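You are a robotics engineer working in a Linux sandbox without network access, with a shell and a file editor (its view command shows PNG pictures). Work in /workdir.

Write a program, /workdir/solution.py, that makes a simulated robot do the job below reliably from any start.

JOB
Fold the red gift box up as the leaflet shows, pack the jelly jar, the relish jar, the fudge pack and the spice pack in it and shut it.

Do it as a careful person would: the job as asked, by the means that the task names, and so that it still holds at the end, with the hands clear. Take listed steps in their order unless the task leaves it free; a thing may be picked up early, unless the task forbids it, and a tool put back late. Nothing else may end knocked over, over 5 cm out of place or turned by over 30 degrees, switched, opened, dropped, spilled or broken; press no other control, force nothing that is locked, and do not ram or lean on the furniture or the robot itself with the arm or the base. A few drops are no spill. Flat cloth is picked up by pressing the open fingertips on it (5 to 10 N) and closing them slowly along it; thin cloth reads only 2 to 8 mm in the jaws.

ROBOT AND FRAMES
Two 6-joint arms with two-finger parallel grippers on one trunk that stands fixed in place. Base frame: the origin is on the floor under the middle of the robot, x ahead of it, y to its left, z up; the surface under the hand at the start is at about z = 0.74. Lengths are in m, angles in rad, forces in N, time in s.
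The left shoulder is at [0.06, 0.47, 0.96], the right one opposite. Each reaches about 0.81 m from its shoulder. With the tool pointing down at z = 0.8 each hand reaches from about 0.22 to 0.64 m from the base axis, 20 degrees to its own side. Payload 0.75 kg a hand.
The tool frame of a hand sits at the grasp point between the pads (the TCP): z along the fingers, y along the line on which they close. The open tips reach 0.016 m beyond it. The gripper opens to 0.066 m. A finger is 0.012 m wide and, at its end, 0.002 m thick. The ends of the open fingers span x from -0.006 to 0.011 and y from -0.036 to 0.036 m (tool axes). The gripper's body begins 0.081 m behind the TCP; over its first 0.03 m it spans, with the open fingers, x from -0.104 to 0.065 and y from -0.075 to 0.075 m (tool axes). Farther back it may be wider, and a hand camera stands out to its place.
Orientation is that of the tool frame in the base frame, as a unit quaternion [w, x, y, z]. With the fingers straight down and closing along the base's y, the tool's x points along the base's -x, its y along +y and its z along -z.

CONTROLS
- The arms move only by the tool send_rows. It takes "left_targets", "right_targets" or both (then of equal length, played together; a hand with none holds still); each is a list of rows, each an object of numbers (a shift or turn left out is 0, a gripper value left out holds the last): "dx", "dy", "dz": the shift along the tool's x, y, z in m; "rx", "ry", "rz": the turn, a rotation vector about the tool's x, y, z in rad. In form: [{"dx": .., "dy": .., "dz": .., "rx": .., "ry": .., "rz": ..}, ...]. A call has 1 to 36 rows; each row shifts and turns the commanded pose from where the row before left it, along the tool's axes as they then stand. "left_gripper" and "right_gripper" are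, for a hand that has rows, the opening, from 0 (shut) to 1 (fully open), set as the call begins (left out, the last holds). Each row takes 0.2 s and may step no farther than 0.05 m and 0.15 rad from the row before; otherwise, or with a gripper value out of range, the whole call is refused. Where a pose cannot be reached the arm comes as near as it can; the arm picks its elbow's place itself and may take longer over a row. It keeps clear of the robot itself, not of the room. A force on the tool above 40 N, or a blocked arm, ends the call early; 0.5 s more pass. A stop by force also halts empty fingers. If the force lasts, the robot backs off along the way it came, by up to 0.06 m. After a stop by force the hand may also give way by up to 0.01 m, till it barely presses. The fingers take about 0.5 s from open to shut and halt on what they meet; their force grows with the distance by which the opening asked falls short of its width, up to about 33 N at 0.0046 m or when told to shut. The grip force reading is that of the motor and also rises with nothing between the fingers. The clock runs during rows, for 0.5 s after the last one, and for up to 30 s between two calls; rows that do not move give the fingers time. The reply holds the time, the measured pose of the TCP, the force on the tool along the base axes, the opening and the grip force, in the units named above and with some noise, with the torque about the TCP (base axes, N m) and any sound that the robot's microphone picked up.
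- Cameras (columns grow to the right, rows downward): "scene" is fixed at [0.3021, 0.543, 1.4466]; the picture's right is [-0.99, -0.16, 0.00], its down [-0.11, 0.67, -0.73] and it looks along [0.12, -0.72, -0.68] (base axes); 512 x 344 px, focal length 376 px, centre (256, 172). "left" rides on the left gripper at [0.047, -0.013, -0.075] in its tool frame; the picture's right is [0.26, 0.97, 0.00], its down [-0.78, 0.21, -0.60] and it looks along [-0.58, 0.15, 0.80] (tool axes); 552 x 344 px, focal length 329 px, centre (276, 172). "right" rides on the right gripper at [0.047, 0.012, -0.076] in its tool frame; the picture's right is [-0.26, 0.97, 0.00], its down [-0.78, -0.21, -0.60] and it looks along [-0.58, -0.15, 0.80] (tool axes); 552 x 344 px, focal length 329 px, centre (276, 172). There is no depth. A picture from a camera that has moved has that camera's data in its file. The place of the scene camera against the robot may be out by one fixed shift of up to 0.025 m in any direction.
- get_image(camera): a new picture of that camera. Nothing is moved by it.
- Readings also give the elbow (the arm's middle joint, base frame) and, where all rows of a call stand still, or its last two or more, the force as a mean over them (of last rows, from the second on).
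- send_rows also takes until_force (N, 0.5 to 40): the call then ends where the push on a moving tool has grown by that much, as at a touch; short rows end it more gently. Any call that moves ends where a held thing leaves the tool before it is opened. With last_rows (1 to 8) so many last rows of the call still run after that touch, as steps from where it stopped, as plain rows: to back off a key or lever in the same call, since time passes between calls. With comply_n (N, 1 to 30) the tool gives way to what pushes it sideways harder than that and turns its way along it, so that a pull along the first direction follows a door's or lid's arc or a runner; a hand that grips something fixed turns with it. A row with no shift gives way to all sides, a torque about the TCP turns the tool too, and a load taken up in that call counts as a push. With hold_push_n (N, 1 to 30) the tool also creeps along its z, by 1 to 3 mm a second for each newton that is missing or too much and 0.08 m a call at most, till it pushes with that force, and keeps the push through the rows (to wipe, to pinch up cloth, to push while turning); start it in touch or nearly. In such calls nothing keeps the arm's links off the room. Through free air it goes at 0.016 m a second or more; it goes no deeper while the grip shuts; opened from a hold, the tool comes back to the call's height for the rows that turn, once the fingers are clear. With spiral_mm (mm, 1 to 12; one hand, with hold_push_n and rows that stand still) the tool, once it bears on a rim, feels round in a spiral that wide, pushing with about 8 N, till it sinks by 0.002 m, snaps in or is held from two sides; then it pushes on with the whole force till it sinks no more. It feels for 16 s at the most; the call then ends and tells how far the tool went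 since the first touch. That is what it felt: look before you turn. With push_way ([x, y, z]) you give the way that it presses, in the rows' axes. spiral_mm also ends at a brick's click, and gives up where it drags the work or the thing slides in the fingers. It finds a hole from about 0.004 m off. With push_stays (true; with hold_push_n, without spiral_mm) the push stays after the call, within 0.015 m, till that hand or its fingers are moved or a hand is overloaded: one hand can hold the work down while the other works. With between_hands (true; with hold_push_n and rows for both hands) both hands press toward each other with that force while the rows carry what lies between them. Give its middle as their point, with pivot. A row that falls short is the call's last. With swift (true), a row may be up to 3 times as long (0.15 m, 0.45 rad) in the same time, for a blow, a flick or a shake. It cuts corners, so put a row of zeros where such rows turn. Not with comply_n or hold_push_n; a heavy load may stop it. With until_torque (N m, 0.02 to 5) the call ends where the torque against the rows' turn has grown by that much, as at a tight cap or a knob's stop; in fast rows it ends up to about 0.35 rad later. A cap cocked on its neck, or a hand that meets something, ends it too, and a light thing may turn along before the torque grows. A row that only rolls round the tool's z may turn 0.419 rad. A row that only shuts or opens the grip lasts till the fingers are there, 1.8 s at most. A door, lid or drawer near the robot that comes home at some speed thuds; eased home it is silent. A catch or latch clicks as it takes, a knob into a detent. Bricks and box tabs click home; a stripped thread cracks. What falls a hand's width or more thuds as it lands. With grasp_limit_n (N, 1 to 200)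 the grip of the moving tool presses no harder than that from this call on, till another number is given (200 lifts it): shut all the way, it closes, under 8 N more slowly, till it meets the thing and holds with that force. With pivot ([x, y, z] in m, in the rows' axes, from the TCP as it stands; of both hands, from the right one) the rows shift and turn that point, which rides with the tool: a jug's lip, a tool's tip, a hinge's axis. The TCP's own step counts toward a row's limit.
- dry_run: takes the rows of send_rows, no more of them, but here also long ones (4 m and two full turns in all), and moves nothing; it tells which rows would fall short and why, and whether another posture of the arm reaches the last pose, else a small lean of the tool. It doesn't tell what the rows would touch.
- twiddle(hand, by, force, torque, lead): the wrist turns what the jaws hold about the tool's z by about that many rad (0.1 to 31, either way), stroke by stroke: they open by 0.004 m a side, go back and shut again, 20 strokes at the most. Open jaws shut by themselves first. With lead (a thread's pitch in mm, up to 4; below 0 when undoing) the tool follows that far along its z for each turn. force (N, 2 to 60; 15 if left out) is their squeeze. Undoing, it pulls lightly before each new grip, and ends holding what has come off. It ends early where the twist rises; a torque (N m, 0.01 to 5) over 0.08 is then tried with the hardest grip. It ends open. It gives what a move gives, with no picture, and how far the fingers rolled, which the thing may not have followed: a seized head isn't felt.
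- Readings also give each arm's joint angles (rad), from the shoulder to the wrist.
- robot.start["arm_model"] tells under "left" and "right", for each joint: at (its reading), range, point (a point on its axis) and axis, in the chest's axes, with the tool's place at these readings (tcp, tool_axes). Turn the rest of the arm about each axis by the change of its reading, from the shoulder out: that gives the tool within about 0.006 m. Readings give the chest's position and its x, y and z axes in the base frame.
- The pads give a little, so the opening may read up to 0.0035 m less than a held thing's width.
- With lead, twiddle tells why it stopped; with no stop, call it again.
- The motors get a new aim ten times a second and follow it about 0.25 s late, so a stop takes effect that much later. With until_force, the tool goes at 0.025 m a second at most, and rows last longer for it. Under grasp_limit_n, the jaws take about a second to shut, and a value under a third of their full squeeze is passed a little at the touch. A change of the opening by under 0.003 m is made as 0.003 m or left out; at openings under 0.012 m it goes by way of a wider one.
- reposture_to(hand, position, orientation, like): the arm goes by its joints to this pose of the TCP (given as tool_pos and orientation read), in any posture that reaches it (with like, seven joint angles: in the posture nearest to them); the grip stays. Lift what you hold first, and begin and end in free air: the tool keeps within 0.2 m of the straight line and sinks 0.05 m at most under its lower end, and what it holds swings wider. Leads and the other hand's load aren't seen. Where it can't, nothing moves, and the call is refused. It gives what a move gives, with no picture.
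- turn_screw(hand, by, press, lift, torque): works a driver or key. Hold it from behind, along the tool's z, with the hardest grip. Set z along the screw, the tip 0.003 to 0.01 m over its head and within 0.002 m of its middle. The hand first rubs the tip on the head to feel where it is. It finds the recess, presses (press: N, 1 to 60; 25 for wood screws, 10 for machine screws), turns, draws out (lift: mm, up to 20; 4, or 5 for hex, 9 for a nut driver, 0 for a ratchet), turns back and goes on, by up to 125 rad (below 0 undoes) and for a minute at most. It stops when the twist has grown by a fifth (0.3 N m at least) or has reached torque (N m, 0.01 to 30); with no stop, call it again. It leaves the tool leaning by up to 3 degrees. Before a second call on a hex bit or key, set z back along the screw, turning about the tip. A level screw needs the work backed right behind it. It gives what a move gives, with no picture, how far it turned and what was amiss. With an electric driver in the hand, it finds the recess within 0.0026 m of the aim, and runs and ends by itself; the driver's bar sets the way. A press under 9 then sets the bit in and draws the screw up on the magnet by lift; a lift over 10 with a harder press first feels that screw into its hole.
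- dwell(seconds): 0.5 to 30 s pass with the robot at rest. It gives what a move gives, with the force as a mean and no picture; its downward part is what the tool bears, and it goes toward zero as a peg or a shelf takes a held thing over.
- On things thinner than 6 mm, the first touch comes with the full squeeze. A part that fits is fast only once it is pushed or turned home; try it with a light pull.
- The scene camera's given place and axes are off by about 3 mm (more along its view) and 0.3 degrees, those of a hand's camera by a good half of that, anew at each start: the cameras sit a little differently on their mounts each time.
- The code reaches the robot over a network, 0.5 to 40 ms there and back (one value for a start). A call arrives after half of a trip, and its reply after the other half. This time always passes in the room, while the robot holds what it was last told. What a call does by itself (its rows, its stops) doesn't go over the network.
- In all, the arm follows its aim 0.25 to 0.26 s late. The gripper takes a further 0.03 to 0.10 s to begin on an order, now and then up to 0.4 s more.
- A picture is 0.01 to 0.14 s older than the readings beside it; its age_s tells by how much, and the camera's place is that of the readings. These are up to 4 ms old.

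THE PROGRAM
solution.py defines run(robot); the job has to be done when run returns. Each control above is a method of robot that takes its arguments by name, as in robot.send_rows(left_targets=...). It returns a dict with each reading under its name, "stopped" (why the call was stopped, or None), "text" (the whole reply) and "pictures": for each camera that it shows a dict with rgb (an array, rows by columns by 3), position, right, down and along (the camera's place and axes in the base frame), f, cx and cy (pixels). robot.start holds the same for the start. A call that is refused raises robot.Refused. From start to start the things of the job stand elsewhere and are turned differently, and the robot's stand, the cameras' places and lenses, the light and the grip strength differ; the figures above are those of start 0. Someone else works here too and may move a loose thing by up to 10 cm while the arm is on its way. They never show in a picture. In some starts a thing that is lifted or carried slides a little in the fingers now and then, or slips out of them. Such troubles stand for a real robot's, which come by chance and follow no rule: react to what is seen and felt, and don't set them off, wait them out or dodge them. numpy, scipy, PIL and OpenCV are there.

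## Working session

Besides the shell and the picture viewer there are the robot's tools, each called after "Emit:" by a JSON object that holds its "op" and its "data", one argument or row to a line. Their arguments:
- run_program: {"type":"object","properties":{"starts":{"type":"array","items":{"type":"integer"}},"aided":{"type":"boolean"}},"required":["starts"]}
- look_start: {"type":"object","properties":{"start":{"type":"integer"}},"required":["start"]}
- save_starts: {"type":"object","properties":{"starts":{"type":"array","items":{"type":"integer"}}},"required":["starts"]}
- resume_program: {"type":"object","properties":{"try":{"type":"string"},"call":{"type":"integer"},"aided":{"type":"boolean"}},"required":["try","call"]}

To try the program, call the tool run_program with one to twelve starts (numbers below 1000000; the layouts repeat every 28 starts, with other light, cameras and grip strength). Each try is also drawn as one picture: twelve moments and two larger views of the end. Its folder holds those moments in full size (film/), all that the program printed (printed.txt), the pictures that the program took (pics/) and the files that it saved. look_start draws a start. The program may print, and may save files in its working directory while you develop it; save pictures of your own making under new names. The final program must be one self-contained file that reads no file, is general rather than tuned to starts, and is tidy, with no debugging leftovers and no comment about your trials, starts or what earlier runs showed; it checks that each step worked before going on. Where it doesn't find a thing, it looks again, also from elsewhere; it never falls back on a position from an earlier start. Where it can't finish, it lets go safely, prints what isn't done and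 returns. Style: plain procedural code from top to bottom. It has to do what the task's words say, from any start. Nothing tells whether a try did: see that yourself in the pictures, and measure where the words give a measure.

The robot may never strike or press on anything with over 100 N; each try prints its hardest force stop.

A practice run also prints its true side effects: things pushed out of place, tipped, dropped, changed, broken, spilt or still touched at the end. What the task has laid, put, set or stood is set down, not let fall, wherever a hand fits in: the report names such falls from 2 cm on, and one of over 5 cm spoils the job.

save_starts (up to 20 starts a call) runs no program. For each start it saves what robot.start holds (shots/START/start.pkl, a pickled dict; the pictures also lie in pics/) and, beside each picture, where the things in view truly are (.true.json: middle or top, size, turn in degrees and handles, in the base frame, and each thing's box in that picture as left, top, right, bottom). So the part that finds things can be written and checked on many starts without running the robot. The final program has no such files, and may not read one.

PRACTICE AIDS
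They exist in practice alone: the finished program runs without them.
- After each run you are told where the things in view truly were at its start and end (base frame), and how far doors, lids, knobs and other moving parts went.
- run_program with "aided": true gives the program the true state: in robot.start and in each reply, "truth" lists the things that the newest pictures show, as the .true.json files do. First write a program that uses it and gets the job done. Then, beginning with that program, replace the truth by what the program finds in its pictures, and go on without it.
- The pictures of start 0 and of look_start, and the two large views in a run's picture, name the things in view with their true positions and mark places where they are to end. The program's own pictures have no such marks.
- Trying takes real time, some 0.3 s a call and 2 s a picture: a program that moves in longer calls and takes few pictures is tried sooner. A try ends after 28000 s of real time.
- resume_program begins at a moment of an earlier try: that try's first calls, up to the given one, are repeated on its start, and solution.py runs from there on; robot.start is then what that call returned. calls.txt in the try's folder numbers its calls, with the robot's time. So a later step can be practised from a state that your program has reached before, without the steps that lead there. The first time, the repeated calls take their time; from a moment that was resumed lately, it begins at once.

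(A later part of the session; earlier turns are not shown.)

```bash
cd /workdir; cat src/d_fold.py
```

```text
# ---------------------------------------------------------------- basic moves

FLAT_PLACE, WORK_PLACE = np.array([0.28, 0.0, TABLE]), np.array([0.42, 0.0, TABLE])
SETTING = 12


def travel(robot, poses, gaps=None, height=0.10):
    """Takes one hand or both up, across and down to their poses, touching nothing."""
    def clear(pose):
        return raised(pose, max(0, TABLE + height - pose[0][2]))
    low = {hand: through(hand, [clear(arm[hand]['goal'])], 0.025) for hand in poses if arm[hand]['goal'][0][2] < TABLE + height - 0.005}
    if low:
        drive(robot, low)
    if not drive(robot, {hand: swing(hand, clear(pose)) + line(clear(pose), pose, 0.025) + [pose] for hand, pose in poses.items()}, gaps):
        raise Stuck('a hand met something on its way')
    for hand in poses:
        anchor(hand)


def go_home(robot, hand, height=0.14):
    travel(robot, {hand: rest_pose(hand)}, {hand: FULL_GAP}, height)


def let_go(robot, hand, distance, opening=0.04):
    """Eases off, opens the fingers and draws back along them."""
    pose = arm[hand]['goal']
    move(robot, hand, [pose] * 2)
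    move(robot, hand, [pose, pose, drawn_back(pose, distance)], opening, grasp_limit_n=200)
    anchor(hand)


def press(robot, poses, gaps=None, height=0.10, force=16):
    """Sets the fingertips of one hand or both on the card and presses down."""
    travel(robot, {hand: raised(pose, 0.01) for hand, pose in poses.items()}, gaps, height)
    paths = {hand: line(raised(pose, 0.01), pose, 0.005) + [pose] * 3 for hand, pose in poses.items()}
    drive(robot, paths, None, {hand: [DOWN * force * share for share in (0, 0, 0.4, 0.8, 1)] for hand in poses})
    for _ in range(3):
        lacks = {hand: force + 5 - arm[hand]['reading']['wrist_force'][2] for hand in poses}
        paths = {hand: [arm[hand]['goal']] * 3 for hand in poses if abs(lacks[hand]) > 6}
        if not paths:
            break
        drive(robot, paths, None, {hand: arm[hand]['push'] + DOWN * 0.7 * lacks[hand] for hand in paths})


def bearing(hand, point):
    """Direction in degrees and distance of a point, or of many, from the hand's shoulder."""
    away = (point - forward(hand, arm[hand]['q'])[2][0])[..., :2]
    return np.degrees(np.arctan2(away[..., 1], away[..., 0])), np.linalg.norm(away, axis=-1)


def fingertips_on(hand, point):
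    """The pose with the shut fingertips at a point, leaning away from the shoulder the more the farther off it is."""
    heading, distance = bearing(hand, point)
    return at_tip(point, yawed(heading) @ lean(hand, np.interp(distance, [0.42, 0.7], [5, 33]), 0))


def box_way(hand, vector):
    return box['axes'] @ (np.array(vector) * [1, SIDE[hand], 1])


def box_yaw():
    return np.degrees(turn_between(np.eye(3), box['axes'])[2])


def on_blank(hand):
    """The pose that presses on the flat back wall or, where that is too far off, on the side flap."""
    point = box['origin'] + box_way(hand, [0.11, 0.095, CARD])
    return fingertips_on(hand, point if bearing(hand, point)[1] < 0.65 else box['origin'] + box_way(hand, [0.04, 0.19, CARD]))


def on_side_flap(hand):
    """The pose with both open fingertips on the hand's flat side flap."""
    return in_box(hand, (0.0, 0.185, CARD), lean(hand, 0, 22, 90))


def on_wall(hand):
    """The pose with both open fingertips on the top of the hand's side wall."""
    return in_box(hand, (-0.02, 0.097, 0.068), lean(hand, 0, 40, -90))


def drag(robot, place, flat):
    """Slides the box square to a place under the pressed fingertips of both hands."""
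    start, yaw = box['origin'], box_yaw()
    count = int(np.ceil(max(np.linalg.norm(place - start) / 0.012, abs(yaw) / 3, 3)))
    paths, pushes = {}, {}
    for hand in HANDS:
        p, R = arm[hand]['goal']
        tip, paths[hand] = p + R @ TIP, []
        for share in np.arange(1, count + 1) / count:
            point = start + (place - start) * share + yawed(-share * yaw) @ (tip - start)
            paths[hand].append(fingertips_on(hand, point) if flat else at_tip(point, yawed(-share * yaw) @ R))
        pushes[hand] = arm[hand]['push'] + 4 * (point - tip) / max(np.linalg.norm(point - tip), 0.02)
    if drive(robot, paths, None, pushes):
        box.update(origin=place, axes=np.eye(3))
    drive(robot, {hand: through(hand, [arm[hand]['goal']] * 2 + [raised(arm[hand]['goal'], 0.02)], 0.01) for hand in HANDS})


def square_up(robot, place, hold, leeway=1):
    """Brings the box to a place where both hands can work on it; `hold` gives the pose in which a hand presses on it."""
    for attempt in range(7):
        off = max(np.linalg.norm(box['origin'] - place) / 0.012, abs(box_yaw()) / 4)
        if off < max(leeway, 1 + attempt / 6):
            return
        aimed_at, flat = box['origin'], hold is on_blank
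        press(robot, {hand: hold(hand) for hand in HANDS}, dict.fromkeys(HANDS, 0 if flat else 0.055), 0.12, 10)
        if measure([take_view(robot, 'scene')], ()) > 0.3 and np.linalg.norm(box['origin'] - aimed_at) < 0.012:
            drag(robot, place, flat)
        find_box(robot)
        say('  dragged')  #dev
    raise Stuck('the box does not slide to its place')


def arc(hinge, way, radius, angle):
    """A point of a flap that lay flat from its hinge in a direction (u, w), now folded up by an angle."""
    return np.array([*(np.array(hinge) + np.array(way) * radius * cos(angle)), CARD / 2 + radius * sin(angle)])


def prise(robot, hand, hinge, way, length, R, angle, force):
    """Lifts a flat flap by pressing a fingertip against its edge, while the other hand holds the box."""
    def tip(radius, a):
        return in_box(hand, arc(hinge, way, radius, a) - [0, 0, CARD / 2], R, FULL_GAP / 2)

    def inward(a):
        return box_way(hand, arc(hinge, way, 0, a) - arc(hinge, way, 1, a))
    travel(robot, {hand: raised(tip(length + 0.008, 0), 0.012)}, {hand: FULL_GAP}, 0.07)
    look(robot, [hand])
    move(robot, hand, [tip(length + 0.008, 0)] * 2, step=0.006, push=DOWN * 4)
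    move(robot, hand, [tip(length, 0)] * 3, step=0.003, push=DOWN * 6 + (force + 2) * inward(0))
    say('  butt', hand, 0.033)  #dev
    angles = np.linspace(4, angle, int(angle / 6) + 1)
    drive(robot, {hand: [tip(length - np.interp(a, [50, 85], [0, 0.008]), a) for a in angles]}, None,
          {hand: [force * np.interp(a, [30, 70], [1, 0]) * inward(a) for a in angles]})
    snap(robot, hand); say('  up', hand, 0.033)  #dev
    move(robot, hand, [tip(length + 0.004, angle * 0.65), tip(length + 0.022, angle * 0.45)], step=0.012)
    anchor(hand)


def pinch(robot, hand, pose):
    """Moves in and shuts the fingers on a panel. True if it is between them."""
    move(robot, hand, [pose], step=0.015)
    move(robot, hand, [pose] * 3, 0, grasp_limit_n=200)
    say('  pinch', hand)  #dev
    return 0.0008 < gap(hand) < 0.006


def take_hold(robot, hand, grip, distance, opening, height):
    """Pinches a standing panel at the pose that a function gives, coming from a distance along the fingers."""
    for _ in range(3):
        travel(robot, {hand: drawn_back(grip(), distance)}, {hand: opening}, height)
        if pinch(robot, hand, grip()):
            return
        let_go(robot, hand, distance, opening)
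        look(robot, [hand], 'front', 'back')
    raise Stuck(f'the {hand} hand gets no hold of the box')


# ---------------------------------------------------------------- the front and back walls

WAY = {'back': 1, 'front': -1}
# For each wall, rows of: its angle, its ear's angle and how far the box has slid ahead. The ear's angle keeps the wrist in its range.
BENDS = {'back': [(0, 48, 0), (30, 43, 0), (60, 28, 0.015), (90, 6, 0.07), (120, -16, 0.135), (146, -31, 0.14)],
         'front': [(0, 80, 0), (30, 76, 0), (60, 50, 0), (90, 12, 0), (120, -14, 0), (156, -34, 0)]}


def ear_grip(hand, end, wall, ear, ahead=0.0, inset=0.022):
    """The pose that holds the hand's ear of the front or back wall, with the creases at these angles and the box so far ahead."""
    side, way, name = SIDE[hand], WAY[end], f'{hand} {end} ear'
    R, shift = placements(box['origin'] + [ahead, 0, 0], box['axes'], {end: wall, name: ear})[name][:2]
    return at_tip(R @ [way * 0.105, side * (0.095 + inset), CARD / 2] + shift, R @ axes_from([-way * sin(36), -side * cos(36), 0], [0, 0, way * side]))


def take_ear(robot, hand, end):
    """Lifts an ear of a flat wall and pinches it."""
    def along_ear(inset):
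        p, R = ear_grip(hand, end, 0, box['angles'][name], inset=inset)
        return at_tip(p + R @ TIP, ear_grip(hand, end, 0, held_at)[1])
    other, name, held_at = OTHER[hand], f'{hand} {end} ear', BENDS[end][0][1]
    press(robot, {other: in_box(other, (WAY[end] * 0.085, 0.085, CARD), lean(other, 10, 20))}, {other: 0}, 0.12, 21)
    for _ in range(6):
        if box['angles'][name] < 35:
            prise(robot, hand, (WAY[end] * 0.09, 0.095), (0, 1), 0.0595, lean(hand, 0, 14), 100 if end == 'back' else 124, 10)
            box['angles'][name] = 48 if end == 'back' else 62
        before = along_ear(0.075)
        drive(robot, {hand: swing(hand, raised(before, 0.03)) + line(raised(before, 0.03), before, 0.015)}, {hand: 0.04})
        anchor(hand)
        if look(robot, [hand], name)[name] >= 35:
            move(robot, hand, [along_ear(0.075), along_ear(0.04)], step=0.012)
            move(robot, hand, [ear_grip(hand, end, 0, held_at, inset=inset) for inset in (0.03, 0.022)], 0.016, step=0.005)
            if pinch(robot, hand, arm[hand]['goal']):
                go_home(robot, other, 0.12)
                return
            let_go(robot, hand, 0.06)
    raise Stuck(f'the {end} wall cannot be lifted')


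def fold_wall(robot, hand, end):
    """Bends the front or back wall past upright by its ear, so that it springs back to about upright."""
    def carried(wall):
        return raised(ear_grip(hand, end, wall, np.interp(wall, walls, ears), np.interp(wall, walls, aheads)), 0.002)
    walls, ears, aheads = np.array(BENDS[end]).T
    take_ear(robot, hand, end)
    moving(lambda s: dict(box['angles'], **{end: walls[-1] * s}))  #dev
    move(robot, hand, [carried(wall) for wall in np.linspace(0, walls[-1], 27)[1:]])
    box['origin'], aheads = box['origin'] + [aheads[-1], 0, 0], 0 * aheads
    wait(robot, SETTING)
    snap(robot, 'scene'); say('  held', hand)  #dev
    moving(lambda s: dict(box['angles'], **{end: walls[-1] + (90 - walls[-1]) * s}))  #dev
    move(robot, hand, [carried(wall) for wall in np.linspace(walls[-1], 90, 10)[1:]])
    box['angles'].update({end: 0.65 * walls[-1] - 14, f'{hand} {end} ear': 7})
    let_go(robot, hand, 0.06)
    if find_box(robot, end)[end] < 60:
        raise Stuck(f'the {end} wall does not stay up')


# ---------------------------------------------------------------- the ears

def front_grip(hand):
    R, shift = box_panels(front=89)['front'][:2]
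    return at_tip(R @ [-0.102, SIDE[hand] * 0.047, CARD / 2] + shift, R @ axes_from([cos(30), -SIDE[hand] * sin(30), 0], [0, 0, -SIDE[hand]]))


def hold_front(robot, hand):
    """Pinches the front wall from above and presses it down, which holds the box for the other hand."""
    take_hold(robot, hand, lambda: front_grip(hand), 0.05, 0.04, 0.13)
    move(robot, hand, [arm[hand]['goal']] * 3, push=DOWN * 13)


def sweep(robot, hand, poses, approach, height):
    """Pushes a flap round with the shut fingers, holds it until the crease has set and draws back."""
    travel(robot, {hand: approach}, {hand: 0}, height)
    move(robot, hand, poses[:1], step=0.02)
    move(robot, hand, poses)
    wait(robot, SETTING)
    snap(robot, 'scene'); say('  over', hand)  #dev
    back = poses[::-2][:4]
    move(robot, hand, back + [drawn_back(back[-1], 0.06)])


def fold_ear(robot, hand, end):
    way, poses = WAY[end], []
    hinge = way * (0.064 + 0.026 * cos(box['angles'][end]))
    for a in np.linspace(-25, 143, 17):
        point = (hinge - way * 0.047 * sin(a), 0.095 + 0.047 * cos(a), 0.027)
        if end == 'back':
            poses.append(in_box(hand, point, lean(hand, np.interp(a, [40, 110], [5, 14]), 51, np.interp(a, [30, 120], [190, 165]))))
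        else:
            poses.append(in_box(hand, point, lean(hand, 0, 22, -80)))
    box['angles'][f'{hand} {end} ear'] = 90
    sweep(robot, hand, poses, drawn_back(poses[0], 0.05), 0.13)


def fold_ears(robot, hand):
    """Folds in both ears on the hand's side, while the other hand holds the box."""
    hold_front(robot, OTHER[hand])
    look(robot, [hand])
    ends = ['back', 'front']
    for _ in range(3):
        for end in ends:
            fold_ear(robot, hand, end)
        travel(robot, {hand: in_box(hand, (-0.01, 0.17, 0.13), lean(hand, 0, 10, 90))}, {hand: FULL_GAP}, 0.13)
        angles = look(robot, [hand], hand + ' back ear', hand + ' front ear')
        ends = [end for end in ('back', 'front') if angles[f'{hand} {end} ear'] < 55]
        if not ends:
            return
    raise Stuck(f'the {hand} ears do not stay in')


# ---------------------------------------------------------------- the side walls

def back_grip(hand, angle):
    R, shift = box_panels(back=angle)['back'][:2]
    return at_tip(R @ [0.141, SIDE[hand] * 0.068, CARD / 2] + shift, R @ axes_from([-sin(18), -SIDE[hand] * cos(18), 0], [0, 0, -SIDE[hand]]))


def lean_back_wall(robot, hand, angle):
    move(robot, hand, [arm[hand]['goal']] * 2 + [back_grip(hand, a) for a in np.linspace(box['angles']['back'], angle, 4)], push=DOWN * 9)
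    box['angles']['back'] = angle


def hold_back(robot, hand):
    """Pinches the lid's lower corner from the side and presses it down. The lid leans out a little, for the side flap to pass its wing."""
    take_hold(robot, hand, lambda: back_grip(hand, box['angles']['back']), 0.10, 0.05, 0.13)
    lean_back_wall(robot, hand, 87)


def astride(hand, w, z, tilt, opening=FULL_GAP):
    """The pose with the fingers closing across the side wall and the outer fingertip at (w, z)."""
    ahead = np.interp(tilt, [30, 50], [14, 4])
    return in_box(hand, (-0.026, w, z), turn([0, np.radians(-ahead), 0]) @ lean(hand, 0, tilt), opening / 2)


def lift_side(robot, hand):
    """Lifts the side flap's edge far enough for a finger to get under it."""
    for u in (-0.04, -0.03, -0.045, -0.035, -0.04):
        prise(robot, hand, (u, 0.1667), (0, 1), 0.0668, lean(hand, 0, 14), 60, 9)
        box['angles'].update({hand + ' top': 3, hand + ' inner': 7})
        look(robot, [hand], hand + ' inner')
        if face(hand + ' inner', box_panels())[:, 2].max() > TABLE + 0.011:
            return
    raise Stuck(f'the {hand} side flap cannot be lifted')


def push_outer(robot, hand):
    """Slides the lower finger under the lifted flap and pushes the outer wall upright, from where it springs half back."""
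    def under(radius, angle, tilt):
        return astride(hand, 0.0998 + radius * cos(angle), radius * sin(angle), tilt)
    travel(robot, {hand: astride(hand, 0.262, 0.006, 55)}, {hand: FULL_GAP}, 0.06)
    move(robot, hand, [astride(hand, 0.21, 0.005, 55), under(0.085, 4, 55)], step=0.012)
    move(robot, hand, [under(*point) for point in ((0.07, 11, 55), (0.056, 26, 55), (0.052, 45, 48), (0.05, 68, 38), (0.048, 87, 30))],
         step=0.01, push=box_way(hand, [0, -2, 0]))
    wait(robot, SETTING / 2)
    snap(robot, 'scene'); say('  up', hand, 0.033)  #dev
    move(robot, hand, [under(0.05, 68, 38), under(0.055, 38, 52), astride(hand, 0.20, 0.022, 55), astride(hand, 0.245, 0.022, 55)], step=0.015)
    anchor(hand)
    box['angles'].update({hand + ' outer': 30, hand + ' top': 0, hand + ' inner': 5})


def raise_side(robot, hand):
    for _ in range(3):
        lift_side(robot, hand)
        push_outer(robot, hand)
        if look(robot, [hand], hand + ' outer', hand + ' inner')[hand + ' outer'] > 15:
            return
    raise Stuck(f'the {hand} side wall cannot be raised')


def roll_side(robot, hand):
    """Folds the inner wall over with the upper finger while the lower one takes the outer wall. The finger strokes
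    toward the free edge as it folds, which draws the narrow top of the wall over too."""
    def over(outer, inner, radius, tilt, opening):
        top = outer + 0.3 * (inner - outer)
        w = 0.0983 + 0.0649 * cos(outer) + 0.0068 * cos(top) + radius * cos(inner) + CARD / 2 * sin(inner)
        z = CARD / 2 + 0.0649 * sin(outer) + 0.0068 * sin(top) + radius * sin(inner) - CARD / 2 * cos(inner)
        return astride(hand, w + opening * cos(tilt), z - opening * sin(tilt), tilt, opening)
    nudging = box_way(hand, [0, -1, 0])
    move(robot, hand, [over(26, 32, 0.088, 50, FULL_GAP), over(20, 26, 0.082, 46, FULL_GAP), over(21, 30, 0.06, 46, FULL_GAP)], FULL_GAP, 0.015)
    say('  under', hand, -0.033)  #dev
    for stage in ([(26, 38, 0.056, 46), (42, 58, 0.056, 45), (60, 80, 0.055, 42), (72, 98, 0.049, 38)],
                  [(80, 118, 0.042, 35), (85, 138, 0.039, 35)], [(87, 160, 0.042, 32), (88, 182, 0.046, 30)]):
        move(robot, hand, [over(*point, FULL_GAP) for point in stage], step=0.008, push=nudging)
        snap(robot, 'scene'); say('  over', hand, -0.033)  #dev
    for inner, radius, tilt, opening in ((202, 0.049, 20, 0.054), (225, 0.052, 8, 0.042), (248, 0.053, 0, 0.026)):
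        free = move(robot, hand, [over(88, inner, radius, tilt, opening)], opening, step=0.008, push=nudging)
        snap(robot, 'scene'); say('  down %d' % inner, hand, -opening / 2)  #dev
        if not free or arm[hand]['reading']['wrist_force'][2] > 22:
            raise Stuck(f'the {hand} inner wall is caught on its way down')


def lock_side(robot, hand):
    """Pinches the folded side wall and slides down it until the tabs click home. The hand keeps its hold of the wall."""
    wide, higher, high, low = (astride(hand, 0.0953 + opening / 2, z, 0, opening)
                               for z, opening in ((0.013, 0.026), (0.028, 0.009), (0.014, 0.009), (0.005, 0.009)))
    sounds.clear()
    move(robot, hand, [wide] * 4, 0.026, push=DOWN * 5)
    for attempt, squeeze in enumerate((5, 9, 12, 7)):
        if attempt:
            move(robot, hand, [low] * 3 + [higher] * 2, 0.013, 0.008)
        move(robot, hand, [higher if attempt else high] * 4, 0, grasp_limit_n=200)
        say('  pinched', hand)  #dev
        move(robot, hand, [arm[hand]['goal']] * 3, 0, grasp_limit_n=squeeze)
        move(robot, hand, [low] * 3, step=0.003, push=DOWN * (5 + squeeze))
        move(robot, hand, [low] * 3, 0, push=DOWN * 12, grasp_limit_n=200)
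        snap(robot, hand); say('  slid', hand)  #dev
        if 'click' in sounds:
            box['angles'].update({hand + ' outer': 90, hand + ' top': 80, hand + ' inner': 100}, back=91)
            return
    raise Stuck(f'the tabs of the {hand} wall do not click home')


def fold_tray(robot):
    """Steps 2 to 5 of the leaflet."""
    find_box(robot)
    square_up(robot, FLAT_PLACE, on_blank)
    mark('flat')  #dev
    fold_wall(robot, 'left', 'back')
    mark('back')  #dev
    square_up(robot, WORK_PLACE, on_side_flap, 1.7)
    mark('work')  #dev
    fold_wall(robot, 'right', 'front')
    square_up(robot, WORK_PLACE, on_side_flap)
    mark('front')  #dev
    fold_ears(robot, 'left')
    let_go(robot, 'right', 0.06)
    find_box(robot)
    mark('lears')  #dev
    fold_ears(robot, 'right')
    mark('rears')  #dev
    raise_side(robot, 'right')
    mark('router')  #dev
    let_go(robot, 'left', 0.06)
    snap(robot, 'scene', 'left'); say('  let go', 'left')  #dev
    go_home(robot, 'left')
    look(robot, HANDS, 'back')
    hold_back(robot, 'left')
    look(robot, ['right'])
    mark('held')  #dev
    roll_side(robot, 'right')
    lean_back_wall(robot, 'left', 93)
    mark('rolled')  #dev
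    lock_side(robot, 'right')
    mark('right')  #dev
    let_go(robot, 'left', 0.11)
    go_home(robot, 'left')
    look(robot, ['left'])
    raise_side(robot, 'left')
    mark('louter')  #dev
    roll_side(robot, 'left')
    lock_side(robot, 'left')
    for hand in HANDS:
        let_go(robot, hand, 0.085)
    box['angles']['front'] = 89
    angles = find_box(robot, 'left outer', 'right outer')
    if min(angles['left outer'], angles['right outer']) < 80:
        raise Stuck('a side wall has come open again')
```

```bash
cd /workdir; cat src/a_arm.py; cat src/f_lid.py
```

```text
"""Folds the roll-end gift box, packs two jars and two packs in it and shuts it.

Box frame: the origin is under the middle of the floor, u points to the lid, v to the left, z up.
Moves for one hand are written with w, the distance toward that hand's own side, so they serve both.
"""
import re

from collections import defaultdict

import cv2
import numpy as np
from scipy.spatial import cKDTree
from scipy.spatial.transform import Rotation

HANDS = ('left', 'right')
SIDE = {'left': 1, 'right': -1}
OTHER = {'left': 'right', 'right': 'left'}
TABLE = 0.74
JOINTS = [0, 1, 3, 4, 5, 6]
FRICTION_LAG = np.array([2.8, 12, 0, 6, 2.8, 3, 3.3]) / 1000
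STIFFNESS = np.array([70, 315, 300, 60, 115, 30])
FULL_GAP = 0.066
TIP = np.array([0.0038, 0, 0.016])
DOWN = np.array([0, 0, -1.0])

arm = {'left': {}, 'right': {}}
sounds = []
box = {'origin': None, 'axes': None, 'angles': {}}


class Stuck(Exception):
    """A step could not be done."""


# ---------------------------------------------------------------- geometry

def turn(vector):
    return cv2.Rodrigues(np.asarray(vector, float))[0]


def turn_between(R0, R1):
    return Rotation.from_matrix(R0.T @ R1).as_rotvec()


def unit(vector):
    return np.asarray(vector, float) / np.linalg.norm(vector)


def axes_from(z, y):
    z = unit(z)
    y = unit(y - z * np.dot(y, z))
    return np.column_stack([np.cross(y, z), y, z])


def yawed(degrees):
    return turn([0, 0, np.radians(degrees)])


def sin(degrees):
    return np.sin(np.radians(degrees))


def cos(degrees):
    return np.cos(np.radians(degrees))


def lean(hand, ahead, inward, yaw=0):
    """Tool axes: pointing down and so many degrees ahead and inward, the hand's back yawed inward."""
    side = SIDE[hand]
    return axes_from([sin(ahead) / cos(ahead), -side * sin(inward) / cos(inward), -1], yawed(-side * yaw)[:, 1])


def at_tip(point, R, finger=0.0):
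    """Tool pose that puts the fingertip lying `finger` along the tool's y at a point."""
    return np.asarray(point, float) - R @ (TIP + [0, finger, 0]), R


def in_box(hand, point, R, finger=0.0):
    """Like at_tip, for (u, w, z) and axes in the box frame; finger > 0 is the one on the hand's own side."""
    side = SIDE[hand]
    return at_tip(box['origin'] + box['axes'] @ (np.array(point) * [1, side, 1]), box['axes'] @ R, side * finger)


# ---------------------------------------------------------------- arms

def forward(hand, q):
    """Tool position and axes, and a point and the direction of each joint's axis."""
    model = arm[hand]['model']
    R, shift, points, axes = np.eye(3), arm[hand]['chest'], [], []
    for j in JOINTS:
        axis, point = unit(model['axis'][j]), np.array(model['point'][j])
        points.append(R @ point + shift)
        axes.append(R @ axis)
        step = turn(axis * (q[j] - model['at'][j]))
        R, shift = R @ step, shift + R @ (point - step @ point)
    return R @ model['tcp'] + shift, R @ arm[hand]['tool_axes'], np.array(points), np.array(axes)


def inverse(hand, pose, q):
    """Joint angles near q for a tool pose, and the distance by which they miss it."""
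    q = np.array(q, float)
    low, high = np.array(arm[hand]['model']['range'])[JOINTS].T + [[0.03], [-0.03]]
    for _ in range(60):
        p, R, points, axes = forward(hand, q)
        miss = np.r_[pose[0] - p, 0.2 * R @ turn_between(R, pose[1])]
        if np.linalg.norm(miss) < 2e-5:
            break
        J = np.hstack([np.cross(axes, p - points), 0.2 * axes]).T
        for _ in range(2):
            step = J.T @ np.linalg.solve(J @ J.T + 1e-5 * np.eye(6), miss)
            J = J * np.where(step > 0, q[JOINTS] < high, q[JOINTS] > low)
        q[JOINTS] = np.clip(q[JOINTS] + step * 0.3 / max(0.3, np.abs(step).max()), low, high)
    return q, np.linalg.norm(miss)


def posture(hand, pose):
    """Joint angles for a pose with the elbow up and the wrist bent down; None if there are none."""
    for roll in (0.0, 1.8, -1.8):
        q, miss = inverse(hand, pose, [0.7, 0.4, 0, 1.3, 0, 1.2, roll])
        if miss < 0.001 and q[5] > 0 and abs(q[4]) < 2.3:
            return q
    return None


def read_pose(hand):
    reading = arm[hand]['reading']
    return np.array(reading['tool_pos']), Rotation.from_quat(np.roll(reading['orientation'], -1)).as_matrix()


def true_pose(hand):
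    """The read pose, corrected by the joint offsets found with the hand's camera."""
    q = np.array(arm[hand]['reading']['joint angles'])
    p, R = forward(hand, q + arm[hand]['offsets'])[:2]
    return read_pose(hand)[0] + p - forward(hand, q)[0], R


def tip_in_box(hand, finger=0.0):
    p, R = true_pose(hand)
    side = SIDE[hand]
    return box['axes'].T @ (p + R @ (TIP + [0, side * finger, 0]) - box['origin']) * [1, side, 1]


def gap(hand):
    return arm[hand]['reading']['finger_gap']


def take_readings(reply):
    sounds.extend(['click'] * reply.get('text', '').count('click'))
    for hand in HANDS:
        for name in ('tool_pos', 'orientation', 'joint angles', 'finger_gap', 'wrist_force'):
            if f'{hand}_{name}' in reply:
                arm[hand]['reading'][name] = reply[f'{hand}_{name}']


def anchor(hand):
    """Takes the hand's next rows from where it is read to be; for a hand that touches nothing."""
    state = arm[hand]
    q = inverse(hand, read_pose(hand), state['reading']['joint angles'])[0]
    state.update(q=q + state['offsets'], aim=q + state['offsets'], push=np.zeros(3),
                 command=forward(hand, q + FRICTION_LAG * state['way'])[:2])


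def restart_from_reading(hand):
    arm[hand].update(way=np.zeros(7), goal=true_pose(hand))
    anchor(hand)


def set_up(robot):
    for hand in HANDS:
        model = robot.start['arm_model'][hand]
        arm[hand].update(model=model, chest=np.array(robot.start['chest position']), reading={}, offsets=np.zeros(7),
                         tool_axes=Rotation.from_matrix(np.array(model['tool_axes']).T).as_matrix(), mount=np.zeros(6))
    take_readings(robot.start)
    for hand in HANDS:
        restart_from_reading(hand)


def line(start, end, step=0.035):
    rotation = turn_between(start[1], end[1])
    count = int(np.ceil(max(np.linalg.norm(end[0] - start[0]) / step, np.linalg.norm(rotation) / 0.12, 1)))
    return [(start[0] + (end[0] - start[0]) * s, start[1] @ turn(rotation * s)) for s in np.arange(1, count + 1) / count]


def through(hand, poses, step=0.035, start=None):
    """Rows of poses along straight lines through the given ones."""
    rows = [start or arm[hand]['goal']]
    for pose in poses:
        rows += line(rows[-1], pose, step)
    return rows[1:]


def swing(hand, pose, start=None):
    """Rows of poses along a straight line, the wrist turning the way that its joints allow."""
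    start = start or arm[hand]['goal']
    q0, q1 = inverse(hand, start, arm[hand]['q'])[0], posture(hand, pose)
    if q1 is None:
        raise Stuck(f'the {hand} hand cannot reach {np.round(pose[0], 2)}')
    shares = np.linspace(0, 1, 61)
    fine = [(start[0] + (pose[0] - start[0]) * s, forward(hand, q0 + (q1 - q0) * s)[1]) for s in shares]
    cost = np.cumsum([0] + [max(np.linalg.norm(b[0] - a[0]) / 0.04, np.linalg.norm(turn_between(a[1], b[1])) / 0.12, 1e-6)
                            for a, b in zip(fine, fine[1:])])
    marks = np.interp(np.linspace(0, cost[-1], int(np.ceil(cost[-1])) + 1)[1:-1], cost, shares)
    return [(start[0] + (pose[0] - start[0]) * s, forward(hand, q0 + (q1 - q0) * s)[1]) for s in marks] + [pose]


def rows_for(hand, poses, pushes):
    """Rows for true poses: the joint offsets are taken out, and the joints' friction and give under the push are led."""
    state, rows = arm[hand], []
    for pose, push in zip(poses, pushes):
        q = inverse(hand, pose, state['q'])[0]
        points, axes = forward(hand, q)[2:]
        aim = q.copy()
        aim[JOINTS] += np.cross(axes, pose[0] + pose[1] @ TIP - points) @ push / STIFFNESS
        state['way'] = np.clip(state['way'] + (aim - state['aim']) / 0.0015, -1, 1)
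        p0, R0 = state['command']
        p, R = forward(hand, aim - state['offsets'] + FRICTION_LAG * state['way'])[:2]
        shift, rotation = R0.T @ (p - p0), turn_between(R0, R)
        share = min(1, 0.0495 / (np.linalg.norm(shift) + 1e-9), 0.149 / (np.linalg.norm(rotation) + 1e-9))
        rows.append(dict(zip(('dx', 'dy', 'dz', 'rx', 'ry', 'rz'), (share * np.r_[shift, rotation]).tolist())))
        state.update(q=q, aim=aim, goal=pose, push=push, command=(p0 + R0 @ shift * share, R0 @ turn(rotation * share)))
    return rows


def drive(robot, paths, gaps=None, pushes=None, carrying=False, **options):
    """Plays rows of poses for one hand or both, with the given finger gaps. True unless it was stopped.
    A hand's push is the force that it is to exert: one for each row, or one that it takes up over the first three."""
    count = max(len(poses) for poses in paths.values())
    forces = {}
    for hand in paths:
        push, held = np.array((pushes or {}).get(hand, (0, 0, 0)), float), arm[hand]['push']
        forces[hand] = list(push) if push.ndim == 2 else [held + (push - held) * share for share in np.linspace(0, 1, min(count, 3) + 1)[1:]]
    first, stops = 0, 0
    while first < count:
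        call, part = dict(options), slice(first, min(count, first + 36))
        for hand, poses in paths.items():
            call[hand + '_targets'] = rows_for(hand, (poses + poses[-1:] * count)[part], (forces[hand] + forces[hand][-1:] * count)[part])
            if gaps and hand in gaps:
                call[hand + '_gripper'] = float(np.clip(gaps[hand] / FULL_GAP, 0, 1))
        reply = robot.send_rows(**call)
        take_readings(reply)
        if reply['stopped'] or 'reach' in reply['text']:
            for hand in paths:
                restart_from_reading(hand)
        if reply['stopped']:
            for hand in set(HANDS) - set(paths):
                renew_push(robot, hand)
        card_slid_off = re.search(r'row (\d+).*left the tool', reply['stopped'] or '')
        if card_slid_off and not carrying and stops < 3:
            first, stops = first + int(card_slid_off[1]) - 1, stops + 1
        elif reply['stopped']:
            return False
        else:
            first = part.stop
    return True


def renew_push(robot, hand):
    """A stop makes both hands go slack: the one that stood still takes up its push again."""
    push = arm[hand]['push']
    restart_from_reading(hand)
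    if push.any():
        move(robot, hand, [arm[hand]['goal']] * 4, push=push)


def move(robot, hand, poses, opening=None, step=0.035, push=(0, 0, 0), **options):
    return drive(robot, {hand: through(hand, poses, step)}, None if opening is None else {hand: opening}, {hand: push}, **options)


def shifted(pose, shift):
    return pose[0] + shift, pose[1]


def raised(pose, height):
    return shifted(pose, [0, 0, height])


def wait(robot, seconds):
    take_readings(robot.dwell(seconds=seconds))


def drawn_back(pose, distance):
    return shifted(pose, -distance * pose[1][:, 2])


# ---------------------------------------------------------------- the lid

# Rows of: the lid's angle, the tuck flap's angle, how far from its crease a finger pushes the flap, and the finger gap.
CLOSING = [(15, 68, 0.043, 0.057), (32, 84, 0.043, 0.057), (43, 104, 0.043, 0.057), (50, 124, 0.043, 0.05), (58, 128, 0.041, 0.047),
           (66, 122, 0.034, 0.047), (73, 111, 0.025, 0.051), (79, 98, 0.016, 0.055)]


def tuck_grip(hand, lid, tuck):
    R, shift = box_panels(lid=lid, tuck=tuck)['tuck'][:2]
    return at_tip(R @ [0.296, SIDE[hand] * 0.063, CARD / 2] + shift, R @ axes_from([-cos(65), -SIDE[hand] * sin(65), 0], [0, 0, SIDE[hand]]))


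def hold_tuck(robot, hand):
    """Pinches the flat tuck flap, which holds the lid for the other hand."""
    take_hold(robot, hand, lambda: tuck_grip(hand, 0, 0), 0.06, 0.05, 0.2)


def fold_wing(robot, hand):
    """Sweeps a wing of the lid round with the shut fingers, far enough for it to stay square."""
    name = hand + ' wing'
    for _ in range(3):
        poses = [in_box(hand, (0.064 - 0.045 * sin(a), 0.087 + 0.045 * cos(a), 0.135), lean(hand, np.interp(a, [40, 110], [0, 30]), 60, 90))
                 for a in np.linspace(-30, 148, 17)]
        box['angles'][name] = 88
        sweep(robot, hand, poses, shifted(poses[0], box_way(hand, [0, 0.06, 0.03])), 0.15)
        go_home(robot, hand, 0.15)
        if look(robot, [hand], name)[name] > 72:
            return
    raise Stuck(f'the {hand} wing does not stay in')


def hold_wall(robot, hand):
    press(robot, {hand: on_wall(hand)}, {hand: 0.05}, 0.12, 14)


def crease_tuck(robot, hand):
    """Bends the pinched tuck flap square to the lid and lets it go."""
    moving(lambda s: dict(box['angles'], lid=-8 * s, tuck=98 * s))  #dev
    move(robot, hand, [tuck_grip(hand, -8 * s, 98 * s) for s in np.linspace(0, 1, 16)[1:]])
    wait(robot, SETTING / 2)
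    snap(robot, 'scene'); say('  bent', hand)  #dev
    moving(lambda s: dict(box['angles'], lid=-8 + 8 * s, tuck=98 - 38 * s))  #dev
    move(robot, hand, [tuck_grip(hand, -8 + 8 * s, 98 - 38 * s) for s in np.linspace(0, 1, 6)[1:]])
    box['angles'].update(lid=0, tuck=56)
    let_go(robot, hand, 0.06)
    go_home(robot, hand, 0.2)
    if look(robot, [hand], 'tuck')['tuck'] < 30:
        raise Stuck('the tuck flap does not stay bent')


def lid_point(name, u, lid, tuck=0):
    """A point of the outer face of the lid or the tuck flap, in the box frame."""
    R, shift = placements(np.zeros(3), np.eye(3), {'back': 90, 'lid': lid, 'tuck': tuck})[name][:2]
    return R @ [u, 0, 0] + shift


def across_lid(hand, ahead, inward):
    return turn([0, np.radians(-ahead), 0]) @ lean(hand, 0, inward, -90)


def over_corner(hand, lid, tuck, radius, opening):
    """The pose with the near fingertip on the tuck flap, so far from its crease, and the far one on the lid or above it."""
    near = lid_point('tuck', 0.2536 + radius, lid, tuck)
    far = min((lid_point('lid', u, lid) for u in np.arange(0.17, 0.24, 0.0005)), key=lambda p: abs(np.linalg.norm(p - near) - opening))
    ahead = max(10, np.degrees(np.arctan2(far[2] - near[2], far[0] - near[0])))
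    return in_box(hand, near, across_lid(hand, ahead, np.interp(lid, [0, 55], [24, 12])), opening / 2)


def tuck_in(robot, hand):
    """One finger pushes the tuck flap round and in behind the front wall, the other presses the lid down."""
    lid, tuck = np.clip(box['angles']['lid'], 0, 56), np.clip(box['angles']['tuck'], 30, 64)
    path = np.array([(lid, tuck, *CLOSING[0][2:])] + [(max(lid - 6, row[0]), *row[1:]) for row in CLOSING])
    travel(robot, {hand: raised(over_corner(hand, *path[0]), 0.025)}, {hand: path[0, 3]}, 0.26)
    for a, b in zip(path, path[1:]):
        moving(lambda s: dict(box['angles'], lid=a[0] + s * (b[0] - a[0]), tuck=a[1] + s * (b[1] - a[1])))  #dev
        move(robot, hand, [over_corner(hand, *(a + (b - a) * s)) for s in (0.25, 0.5, 0.75, 1)], b[3], 0.01)
        snap(robot, 'scene'); say('  at %d %d' % tuple(b[:2]), hand, b[3] / 2)  #dev
    on_lid = [in_box(hand, lid_point('lid', 0.205, angle), across_lid(hand, ahead, 12), -path[-1, 3] / 2) for angle, ahead in ((83, 0), (86, -5), (90, -5))]
    box['angles'].update(lid=90, tuck=90)
    move(robot, hand, on_lid, step=0.006)
    move(robot, hand, on_lid[-1:] * 3, push=DOWN * 4)
    snap(robot, 'scene'); say('  pressed', hand, -0.0275)  #dev
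    wait(robot, SETTING / 4)
    move(robot, hand, [raised(on_lid[-1], 0.09)], step=0.012)
    go_home(robot, hand, 0.17)


def shut_lid(robot):
    """Steps 6 and 7 of the leaflet."""
    square_up(robot, WORK_PLACE, on_wall)
    hold_tuck(robot, 'left')
    fold_wing(robot, 'right')
    let_go(robot, 'left', 0.09)
    find_box(robot)
    hold_tuck(robot, 'right')
    fold_wing(robot, 'left')
    mark('wings')  #dev
    hold_wall(robot, 'left')
    crease_tuck(robot, 'right')
    mark('creased')  #dev
    for _ in range(4):
        tuck_in(robot, 'right')
        let_go(robot, 'left', 0.06, 0.05)
        if find_box(robot, 'lid', 'tuck')['lid'] > 82 and box['angles']['tuck'] > 75:
            return
        hold_wall(robot, 'left')
    raise Stuck('the lid does not stay shut')


# ---------------------------------------------------------------- the job

def withdraw(robot):
    """Lets go of everything and takes both hands clear."""
    for hand in HANDS:
        restart_from_reading(hand)
        if arm[hand]['goal'][0][2] < TABLE + 0.17 or gap(hand) < 0.01:
            let_go(robot, hand, 0.07, max(0.03, gap(hand) + 0.01))
        go_home(robot, hand)


def run(robot):
    steps = [('find the box, the jars and the packs', survey), ('make room on the table', clear_table), ('fold the box', fold_tray),
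             ('pack the jars and the packs', pack_all), ('shut the lid', shut_lid)]
    set_up(robot)
    for done, (_, step) in enumerate(steps):
        try:
            step(robot)
            mark('step%d' % done)  #dev
        except (Stuck, robot.Refused) as trouble:
            print(f'Stopped: {trouble}. Not done: ' + '; '.join(words for words, _ in steps[done:]) + '.')
            try:
                withdraw(robot)
            except (Stuck, robot.Refused) as further:
                print(f'The hands are not quite clear: {further}.')
            return
    print('The box is folded, packed and shut.')
```

```bash
cd /workdir; cat src/e_items.py
```

```text
# ---------------------------------------------------------------- handling the jars and packs

PAD = np.array([0.0038, 0, 0.008])
SLOTS = {'jelly jar': (0.031, 0.031), 'relish jar': (0.031, -0.031), 'fudge pack': (-0.027, 0.03), 'spice pack': (-0.027, -0.03)}


def hand_for(name):
    return min(HANDS, key=lambda hand: bearing(hand, items[name]['place'])[1] - 0.08 * SIDE[hand] * np.sign(SLOTS[name][1]))


def item_grip(name, place, heading, tilt, back):
    """The pose that holds a thing standing at a place. The tool leans along the heading; its back is turned by `back`."""
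    R = yawed(heading) @ lean('left', tilt, 0, back)
    return place + [0, 0, 0.022 if items[name]['size'][2] > 0.03 else 0.013] - R @ PAD, R


def eyeing(grip):
    """The pose from which the hand's camera has the thing of this grip in full view."""
    return raised(shifted(grip, grip[1] @ [0.025, 0, -0.06]), 0.012)


def opening_for(name):
    return min(FULL_GAP, items[name]['size'][1] + 0.022)


def box_points(placed):
    return np.vstack([EDGES[name][:, :3] @ placed[name][0].T + placed[name][1] for name in PANELS])


def obstacles(name):
    """Points on all that a hand with this thing must keep clear of."""
    card = box_points(box_panels())
    points = [table['leaflet'], card[card[:, 2] > TABLE + 0.02]]
    for other, item in items.items():
        if other != name:
            top = grid(item['place'] + [0, 0, item['size'][2]], 0.036, 0.006)
            points.append(top[outside(item, top) < 0.002])
    return np.vstack(points)


def clearance(pose, opening, points):
    """Roughly how far the fingers and the gripper's body are from the nearest of some points."""
    x, y, z = ((points - pose[0]) @ pose[1]).T
    back = TIP[2] - z
    parts = ([-back, back - 0.1, np.abs(x - 0.002) - 0.007 - 0.33 * back, np.abs(y) - opening / 2 - 0.002 - np.minimum(0.4 * back, 0.026)],
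             [0.09 - back, np.abs(x) - 0.036, np.abs(y) - 0.078],
             [0.09 - back, back - 0.12, np.abs(x - 0.048) - 0.018, np.abs(y) - 0.028],
             [0.112 - back, back - 0.17, np.abs(x + 0.07) - 0.04, np.abs(y) - 0.025])
    return min(np.max(part, 0).min() for part in parts)


def grip_merit(hand, name, place, heading, tilt, back, points):
    """The room round a grip, up to what is enough; None if it is out of reach."""
    pose = item_grip(name, place, heading, tilt, back)
    for q in (posture(hand, other) for other in (raised(pose, 0.08), raised(eyeing(pose), 0.02), drawn_back(pose, -0.01))):
        if q is None or q[5] < 0.25 or abs(q[6]) > 2.85:
            return None
    return min([0.015] + [clearance(other, opening_for(name), points) for other in (pose, raised(pose, 0.04), raised(pose, 0.08), eyeing(pose))])


def best_grip(hand, name, place, yaw, tilts, back):
    """(merit, heading, tilt) of the best grip of a thing at a place; None if there is none. With no yaw, any heading will do."""
    points, straight, found = obstacles(name), bearing(hand, place)[0] + SIDE[hand] * 25, []
    if yaw is None:
        headings = [straight + SIDE[hand] * more for more in (0, 20, -20, 40, -40, 60, 80)]
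    else:
        headings = [straight + (yaw - straight + 90) % 180 - 90 + more for more in ((0, 180) if back else (0, 12, -12))]
    for tilt in tilts:
        for heading in headings:
            merit = grip_merit(hand, name, place, heading, tilt, back, points)
            if merit is not None:
                found.append((merit - 0.0002 * len(found), heading, tilt))
                if merit > 0.012:
                    return found[-1]
    return max(found, default=None)


def grip_in_place(hand, name, tilts, back):
    return best_grip(hand, name, items[name]['place'], None if items[name]['round'] else items[name]['yaw'], tilts, back)


def seek_item(robot, name):
    """Finds a thing that is not where it was thought to be, looking from one place after another."""
    views = []
    for count, places in enumerate((SEARCH[3:0:-1], SEARCH[:1] + SEARCH[4:])):
        views += views_from(robot, places) + [take_view(robot, 'scene')]
        found = locate(views, name, items[name]['place'], 0.55 if count else 0.15)
        say('  sought %s %s' % (name, found and found['place']))  #dev
        if found:
            items[name] = found
            return
    raise Stuck(f'the {name} is not to be found')


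def see_item(robot, hand, name, around, span=0.035):
    views = [take_view(robot, hand)]
    return best_match(name, [match(views, name, around, span, tipped) for tipped in stances(name)])


def wide_of_box(hand, pose):
    """The pose, moved out so far that the hand can pass the lid and its wings if they stand."""
    return shifted(pose, [-0.01, SIDE[hand] * max(0, 0.27 - SIDE[hand] * pose[0][1]) * (box['angles']['back'] > 45), 0])


def reach_over(robot, hand, pose, opening):
    """Takes the empty hand to a pose over the table."""
    if arm[OTHER[hand]]['goal'][0][0] > 0.45:
        go_back(robot, OTHER[hand])
    travel(robot, {hand: wide_of_box(hand, raised(pose, 0.02))}, {hand: opening}, 0.10)
    move(robot, hand, [pose] * 2)


def go_back(robot, hand):
    travel(robot, {hand: wide_of_box(hand, raised(arm[hand]['goal'], 0.01))})
    go_home(robot, hand, 0.11)


def holds(hand):
    return 0.015 < gap(hand) < 0.052


def pick(robot, hand, name, heading, tilt, back):
    """Looks at the thing from close above and takes it. True if it is in the hand; else its place is found anew."""
    item = items[name]
    above = eyeing(item_grip(name, item['place'], heading, tilt, back))
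    reach_over(robot, hand, above, opening_for(name))
    seen = see_item(robot, hand, name, item['place'])
    if seen:
        items[name], twist = seen, 0 if seen['round'] else (seen['yaw'] - item['yaw'] + 90) % 180 - 90
        grip = item_grip(name, seen['place'], heading + twist, tilt, back)
        if np.linalg.norm(seen['place'] - item['place']) > 0.015 or seen['tipped'] != item['tipped'] or abs(twist) > 12 or posture(hand, grip) is None:
            return False
        move(robot, hand, [raised(grip, 0.04), grip, grip], step=0.012)
        if true_pose(hand)[0][2] < grip[0][2] + 0.008:
            move(robot, hand, [grip] * 5, 0, grasp_limit_n=18)
            say('  took ' + name, hand)  #dev
            if holds(hand):
                return True
        move(robot, hand, [grip] * 2 + [above], FULL_GAP, grasp_limit_n=200)
    go_back(robot, hand)
    seek_item(robot, name)
    return False


def carry(robot, hand, poses):
    return drive(robot, {hand: poses}, carrying=True) and holds(hand)


def set_down(robot, hand, pose, height):
    """Lowers the held thing until it stands, lets it go and rises. True if it was held to the last."""
    move(robot, hand, [raised(pose, 0.012)], step=0.015)
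    move(robot, hand, [pose, pose], step=0.004)
    say('  down', hand)  #dev
    pose, held = arm[hand]['goal'], holds(hand)
    move(robot, hand, [pose] * 3, max(gap(hand), 0.035) + 0.009, grasp_limit_n=200)
    move(robot, hand, [raised(pose, height)], step=0.015)
    anchor(hand)
    return held


def recover(robot, hand, name):
    """After a carry that was stopped: puts down what is still held, and finds the thing again."""
    if holds(hand):
        p, R = arm[hand]['goal']
        set_down(robot, hand, (np.array([p[0], p[1], TABLE + 0.03]), R), 0.09)
    move(robot, hand, [arm[hand]['goal']], FULL_GAP, grasp_limit_n=200)
    go_back(robot, hand)
    seek_item(robot, name)


def draw_nearer(robot, hand, name):
    """Slides a thing that can't be gripped where it lies nearer, under the pressed fingertips."""
    top = items[name]['place'] + [0, 0, items[name]['size'][2]]
    pull = 0.06 * unit([0.3, SIDE[hand] * table[hand][0], top[2]] - top)
    reach_over(robot, hand, raised(fingertips_on(hand, top), 0.04), 0)
    move(robot, hand, [fingertips_on(hand, top)] * 3, step=0.008, push=DOWN * 4)
    move(robot, hand, [fingertips_on(hand, top + pull)] * 2, step=0.008, push=DOWN * 5)
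    move(robot, hand, [raised(arm[hand]['goal'], 0.07)], FULL_GAP, 0.015)
    say('  drew ' + name, hand)  #dev
    go_back(robot, hand)
    seek_item(robot, name)


def shift_item(robot, hand, name, spot):
    """Stands a thing on another spot of the table, or at least gets nearer to doing so."""
    for tilt in (5, 12, 19, 26, 33):
        start, end = grip_in_place(hand, name, [tilt], 0), best_grip(hand, name, spot, None, [tilt], 0)
        if start and end and (min(start[0], end[0]) > 0.003 or tilt == 33):
            break
    else:
        draw_nearer(robot, hand, name)
        return
    if not pick(robot, hand, name, start[1], tilt, 0):
        return
    lifted, pose = raised(arm[hand]['goal'], 0.05), item_grip(name, spot, end[1], tilt, 0)
    if not carry(robot, hand, through(hand, [lifted, wide_of_box(hand, lifted), raised(pose, 0.05)], 0.025)):
        recover(robot, hand, name)
        return
    set_down(robot, hand, pose, 0.045)
    move(robot, hand, [eyeing(pose)] * 2)
    items[name] = see_item(robot, hand, name, spot) or dict(items[name], place=spot, yaw=end[1])


def room_from_work(name, spots):
    """How far a thing at each of these spots is from where the blank and the hands will sweep the table, and from behind the box."""
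    x, w = spots[:, 0], np.abs(spots[:, 1])
    swept = np.vstack([box_points(placements(box['origin'] + (FLAT_PLACE - box['origin']) * share, yawed((1 - share) * box_yaw()), {}))
                       for share in np.linspace(0, 1, 9)])
    rooms = [np.maximum(x - (0.565 if 'jar' in name else 0.545), w - 0.305), np.maximum(x - 0.46, w - 0.40), w - 0.16,
             cKDTree(swept).query(spots)[0] - 0.005]
    return np.min(rooms, 0) - (0.025 if 'jar' in name else 0.035)


def parking_spot(hand, name):
    """A spot out of the way that is on the table, within reach and clear of the leaflet and the other things."""
    spots = grid(np.array([0.55, SIDE[hand] * 0.32, TABLE]), 0.13, 0.005).reshape(-1, 3)
    w, distance, (used, edge) = np.abs(spots[:, 1]), bearing(hand, spots)[1], table[hand]
    rooms = [room_from_work(name, spots), 2 * (edge - 0.025 - w), 0.66 - distance, cKDTree(table['leaflet']).query(spots)[0] - 0.05]
    rooms += [np.linalg.norm(spots - item['place'], axis=1) - 0.068 for other, item in items.items() if other != name]
    merit = np.minimum(np.min(rooms, 0), 0.008) - 0.02 * np.maximum(w - used, 0) - 0.01 * distance
    return spots[merit.argmax()]


def clear_table(robot):
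    """Stands the jars and packs out of the way of the folding."""
    for _ in range(14):
        in_the_way = [name for name in items if room_from_work(name, items[name]['place'][None])[0] < -0.006]
        if not in_the_way:
            return
        name = max(in_the_way, key=lambda name: items[name]['place'][0])
        hand = hand_for(name)
        shift_item(robot, hand, name, parking_spot(hand, name))
    raise Stuck('the things cannot be put out of the way')


def in_the_box(place):
    return (np.abs(box['axes'].T @ (place - box['origin']))[:2] < [0.058, 0.085]).all()


def put_in(robot, hand, name, tilt):
    """Carries the held thing round to its slot in the box and sets it down there."""
    slot = box['origin'] + box['axes'] @ [*SLOTS[name], CARD]
    pose = item_grip(name, slot, box_yaw() + SIDE[hand] * 4 * ('jar' in name), tilt, 180)
    above, lifted = raised(pose, 0.08), raised(arm[hand]['goal'], 0.05)
    aside = np.array([0.40, SIDE[hand] * 0.26, lifted[0][2]]), lifted[1]
    beside = shifted(above, box_way(hand, [-0.02, 0.15, 0]))
    if not (carry(robot, hand, through(hand, [lifted, wide_of_box(hand, lifted), aside], 0.025)) and carry(robot, hand, swing(hand, beside) + [beside])):
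        recover(robot, hand, name)
        return
    expected = slot + beside[0] - pose[0] + true_pose(hand)[0] - beside[0]
    held = see_item(robot, hand, name, expected, 0.02)
    if held:
        pose = shifted(pose, box['axes'][:, 0] * (box['axes'][:, 0] @ (expected - held['place'])))
    say('  in hand %s' % (held and np.round((held['place'] - expected) * 1000, 1),))  #dev
    if not carry(robot, hand, through(hand, [shifted(raised(pose, 0.08), box_way(hand, [-0.01, 0, 0])), raised(pose, 0.08)], 0.025)):
        recover(robot, hand, name)
        return
    placed = set_down(robot, hand, pose, 0.08)
    seen = see_item(robot, hand, name, slot)
    move(robot, hand, [beside])
    if seen or placed:
        items[name] = seen or dict(items[name], place=slot, yaw=box_yaw())
    else:
        seek_item(robot, name)


def pack(robot, name):
    """Packs one thing. The hand holds it with the camera ahead, so that the hand's back clears the lid."""
    tilt = 28 if 'jar' in name else 4
    for _ in range(7):
        if in_the_box(items[name]['place']):
            return
        hand = hand_for(name)
        grip = grip_in_place(hand, name, [tilt], 180)
        if not grip or grip[0] < 0.002:
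            shift_item(robot, hand, name, np.array([0.42, SIDE[hand] * 0.225, TABLE]))
        elif pick(robot, hand, name, grip[1], tilt, 180):
            put_in(robot, hand, name, tilt)
    if not in_the_box(items[name]['place']):
        raise Stuck(f'the {name} cannot be packed')


def pack_all(robot):
    for name in SIZES:
        square_up(robot, WORK_PLACE, on_wall, 1.7)
        pack(robot, name)
        find_box(robot)
        mark(name)  #dev
```

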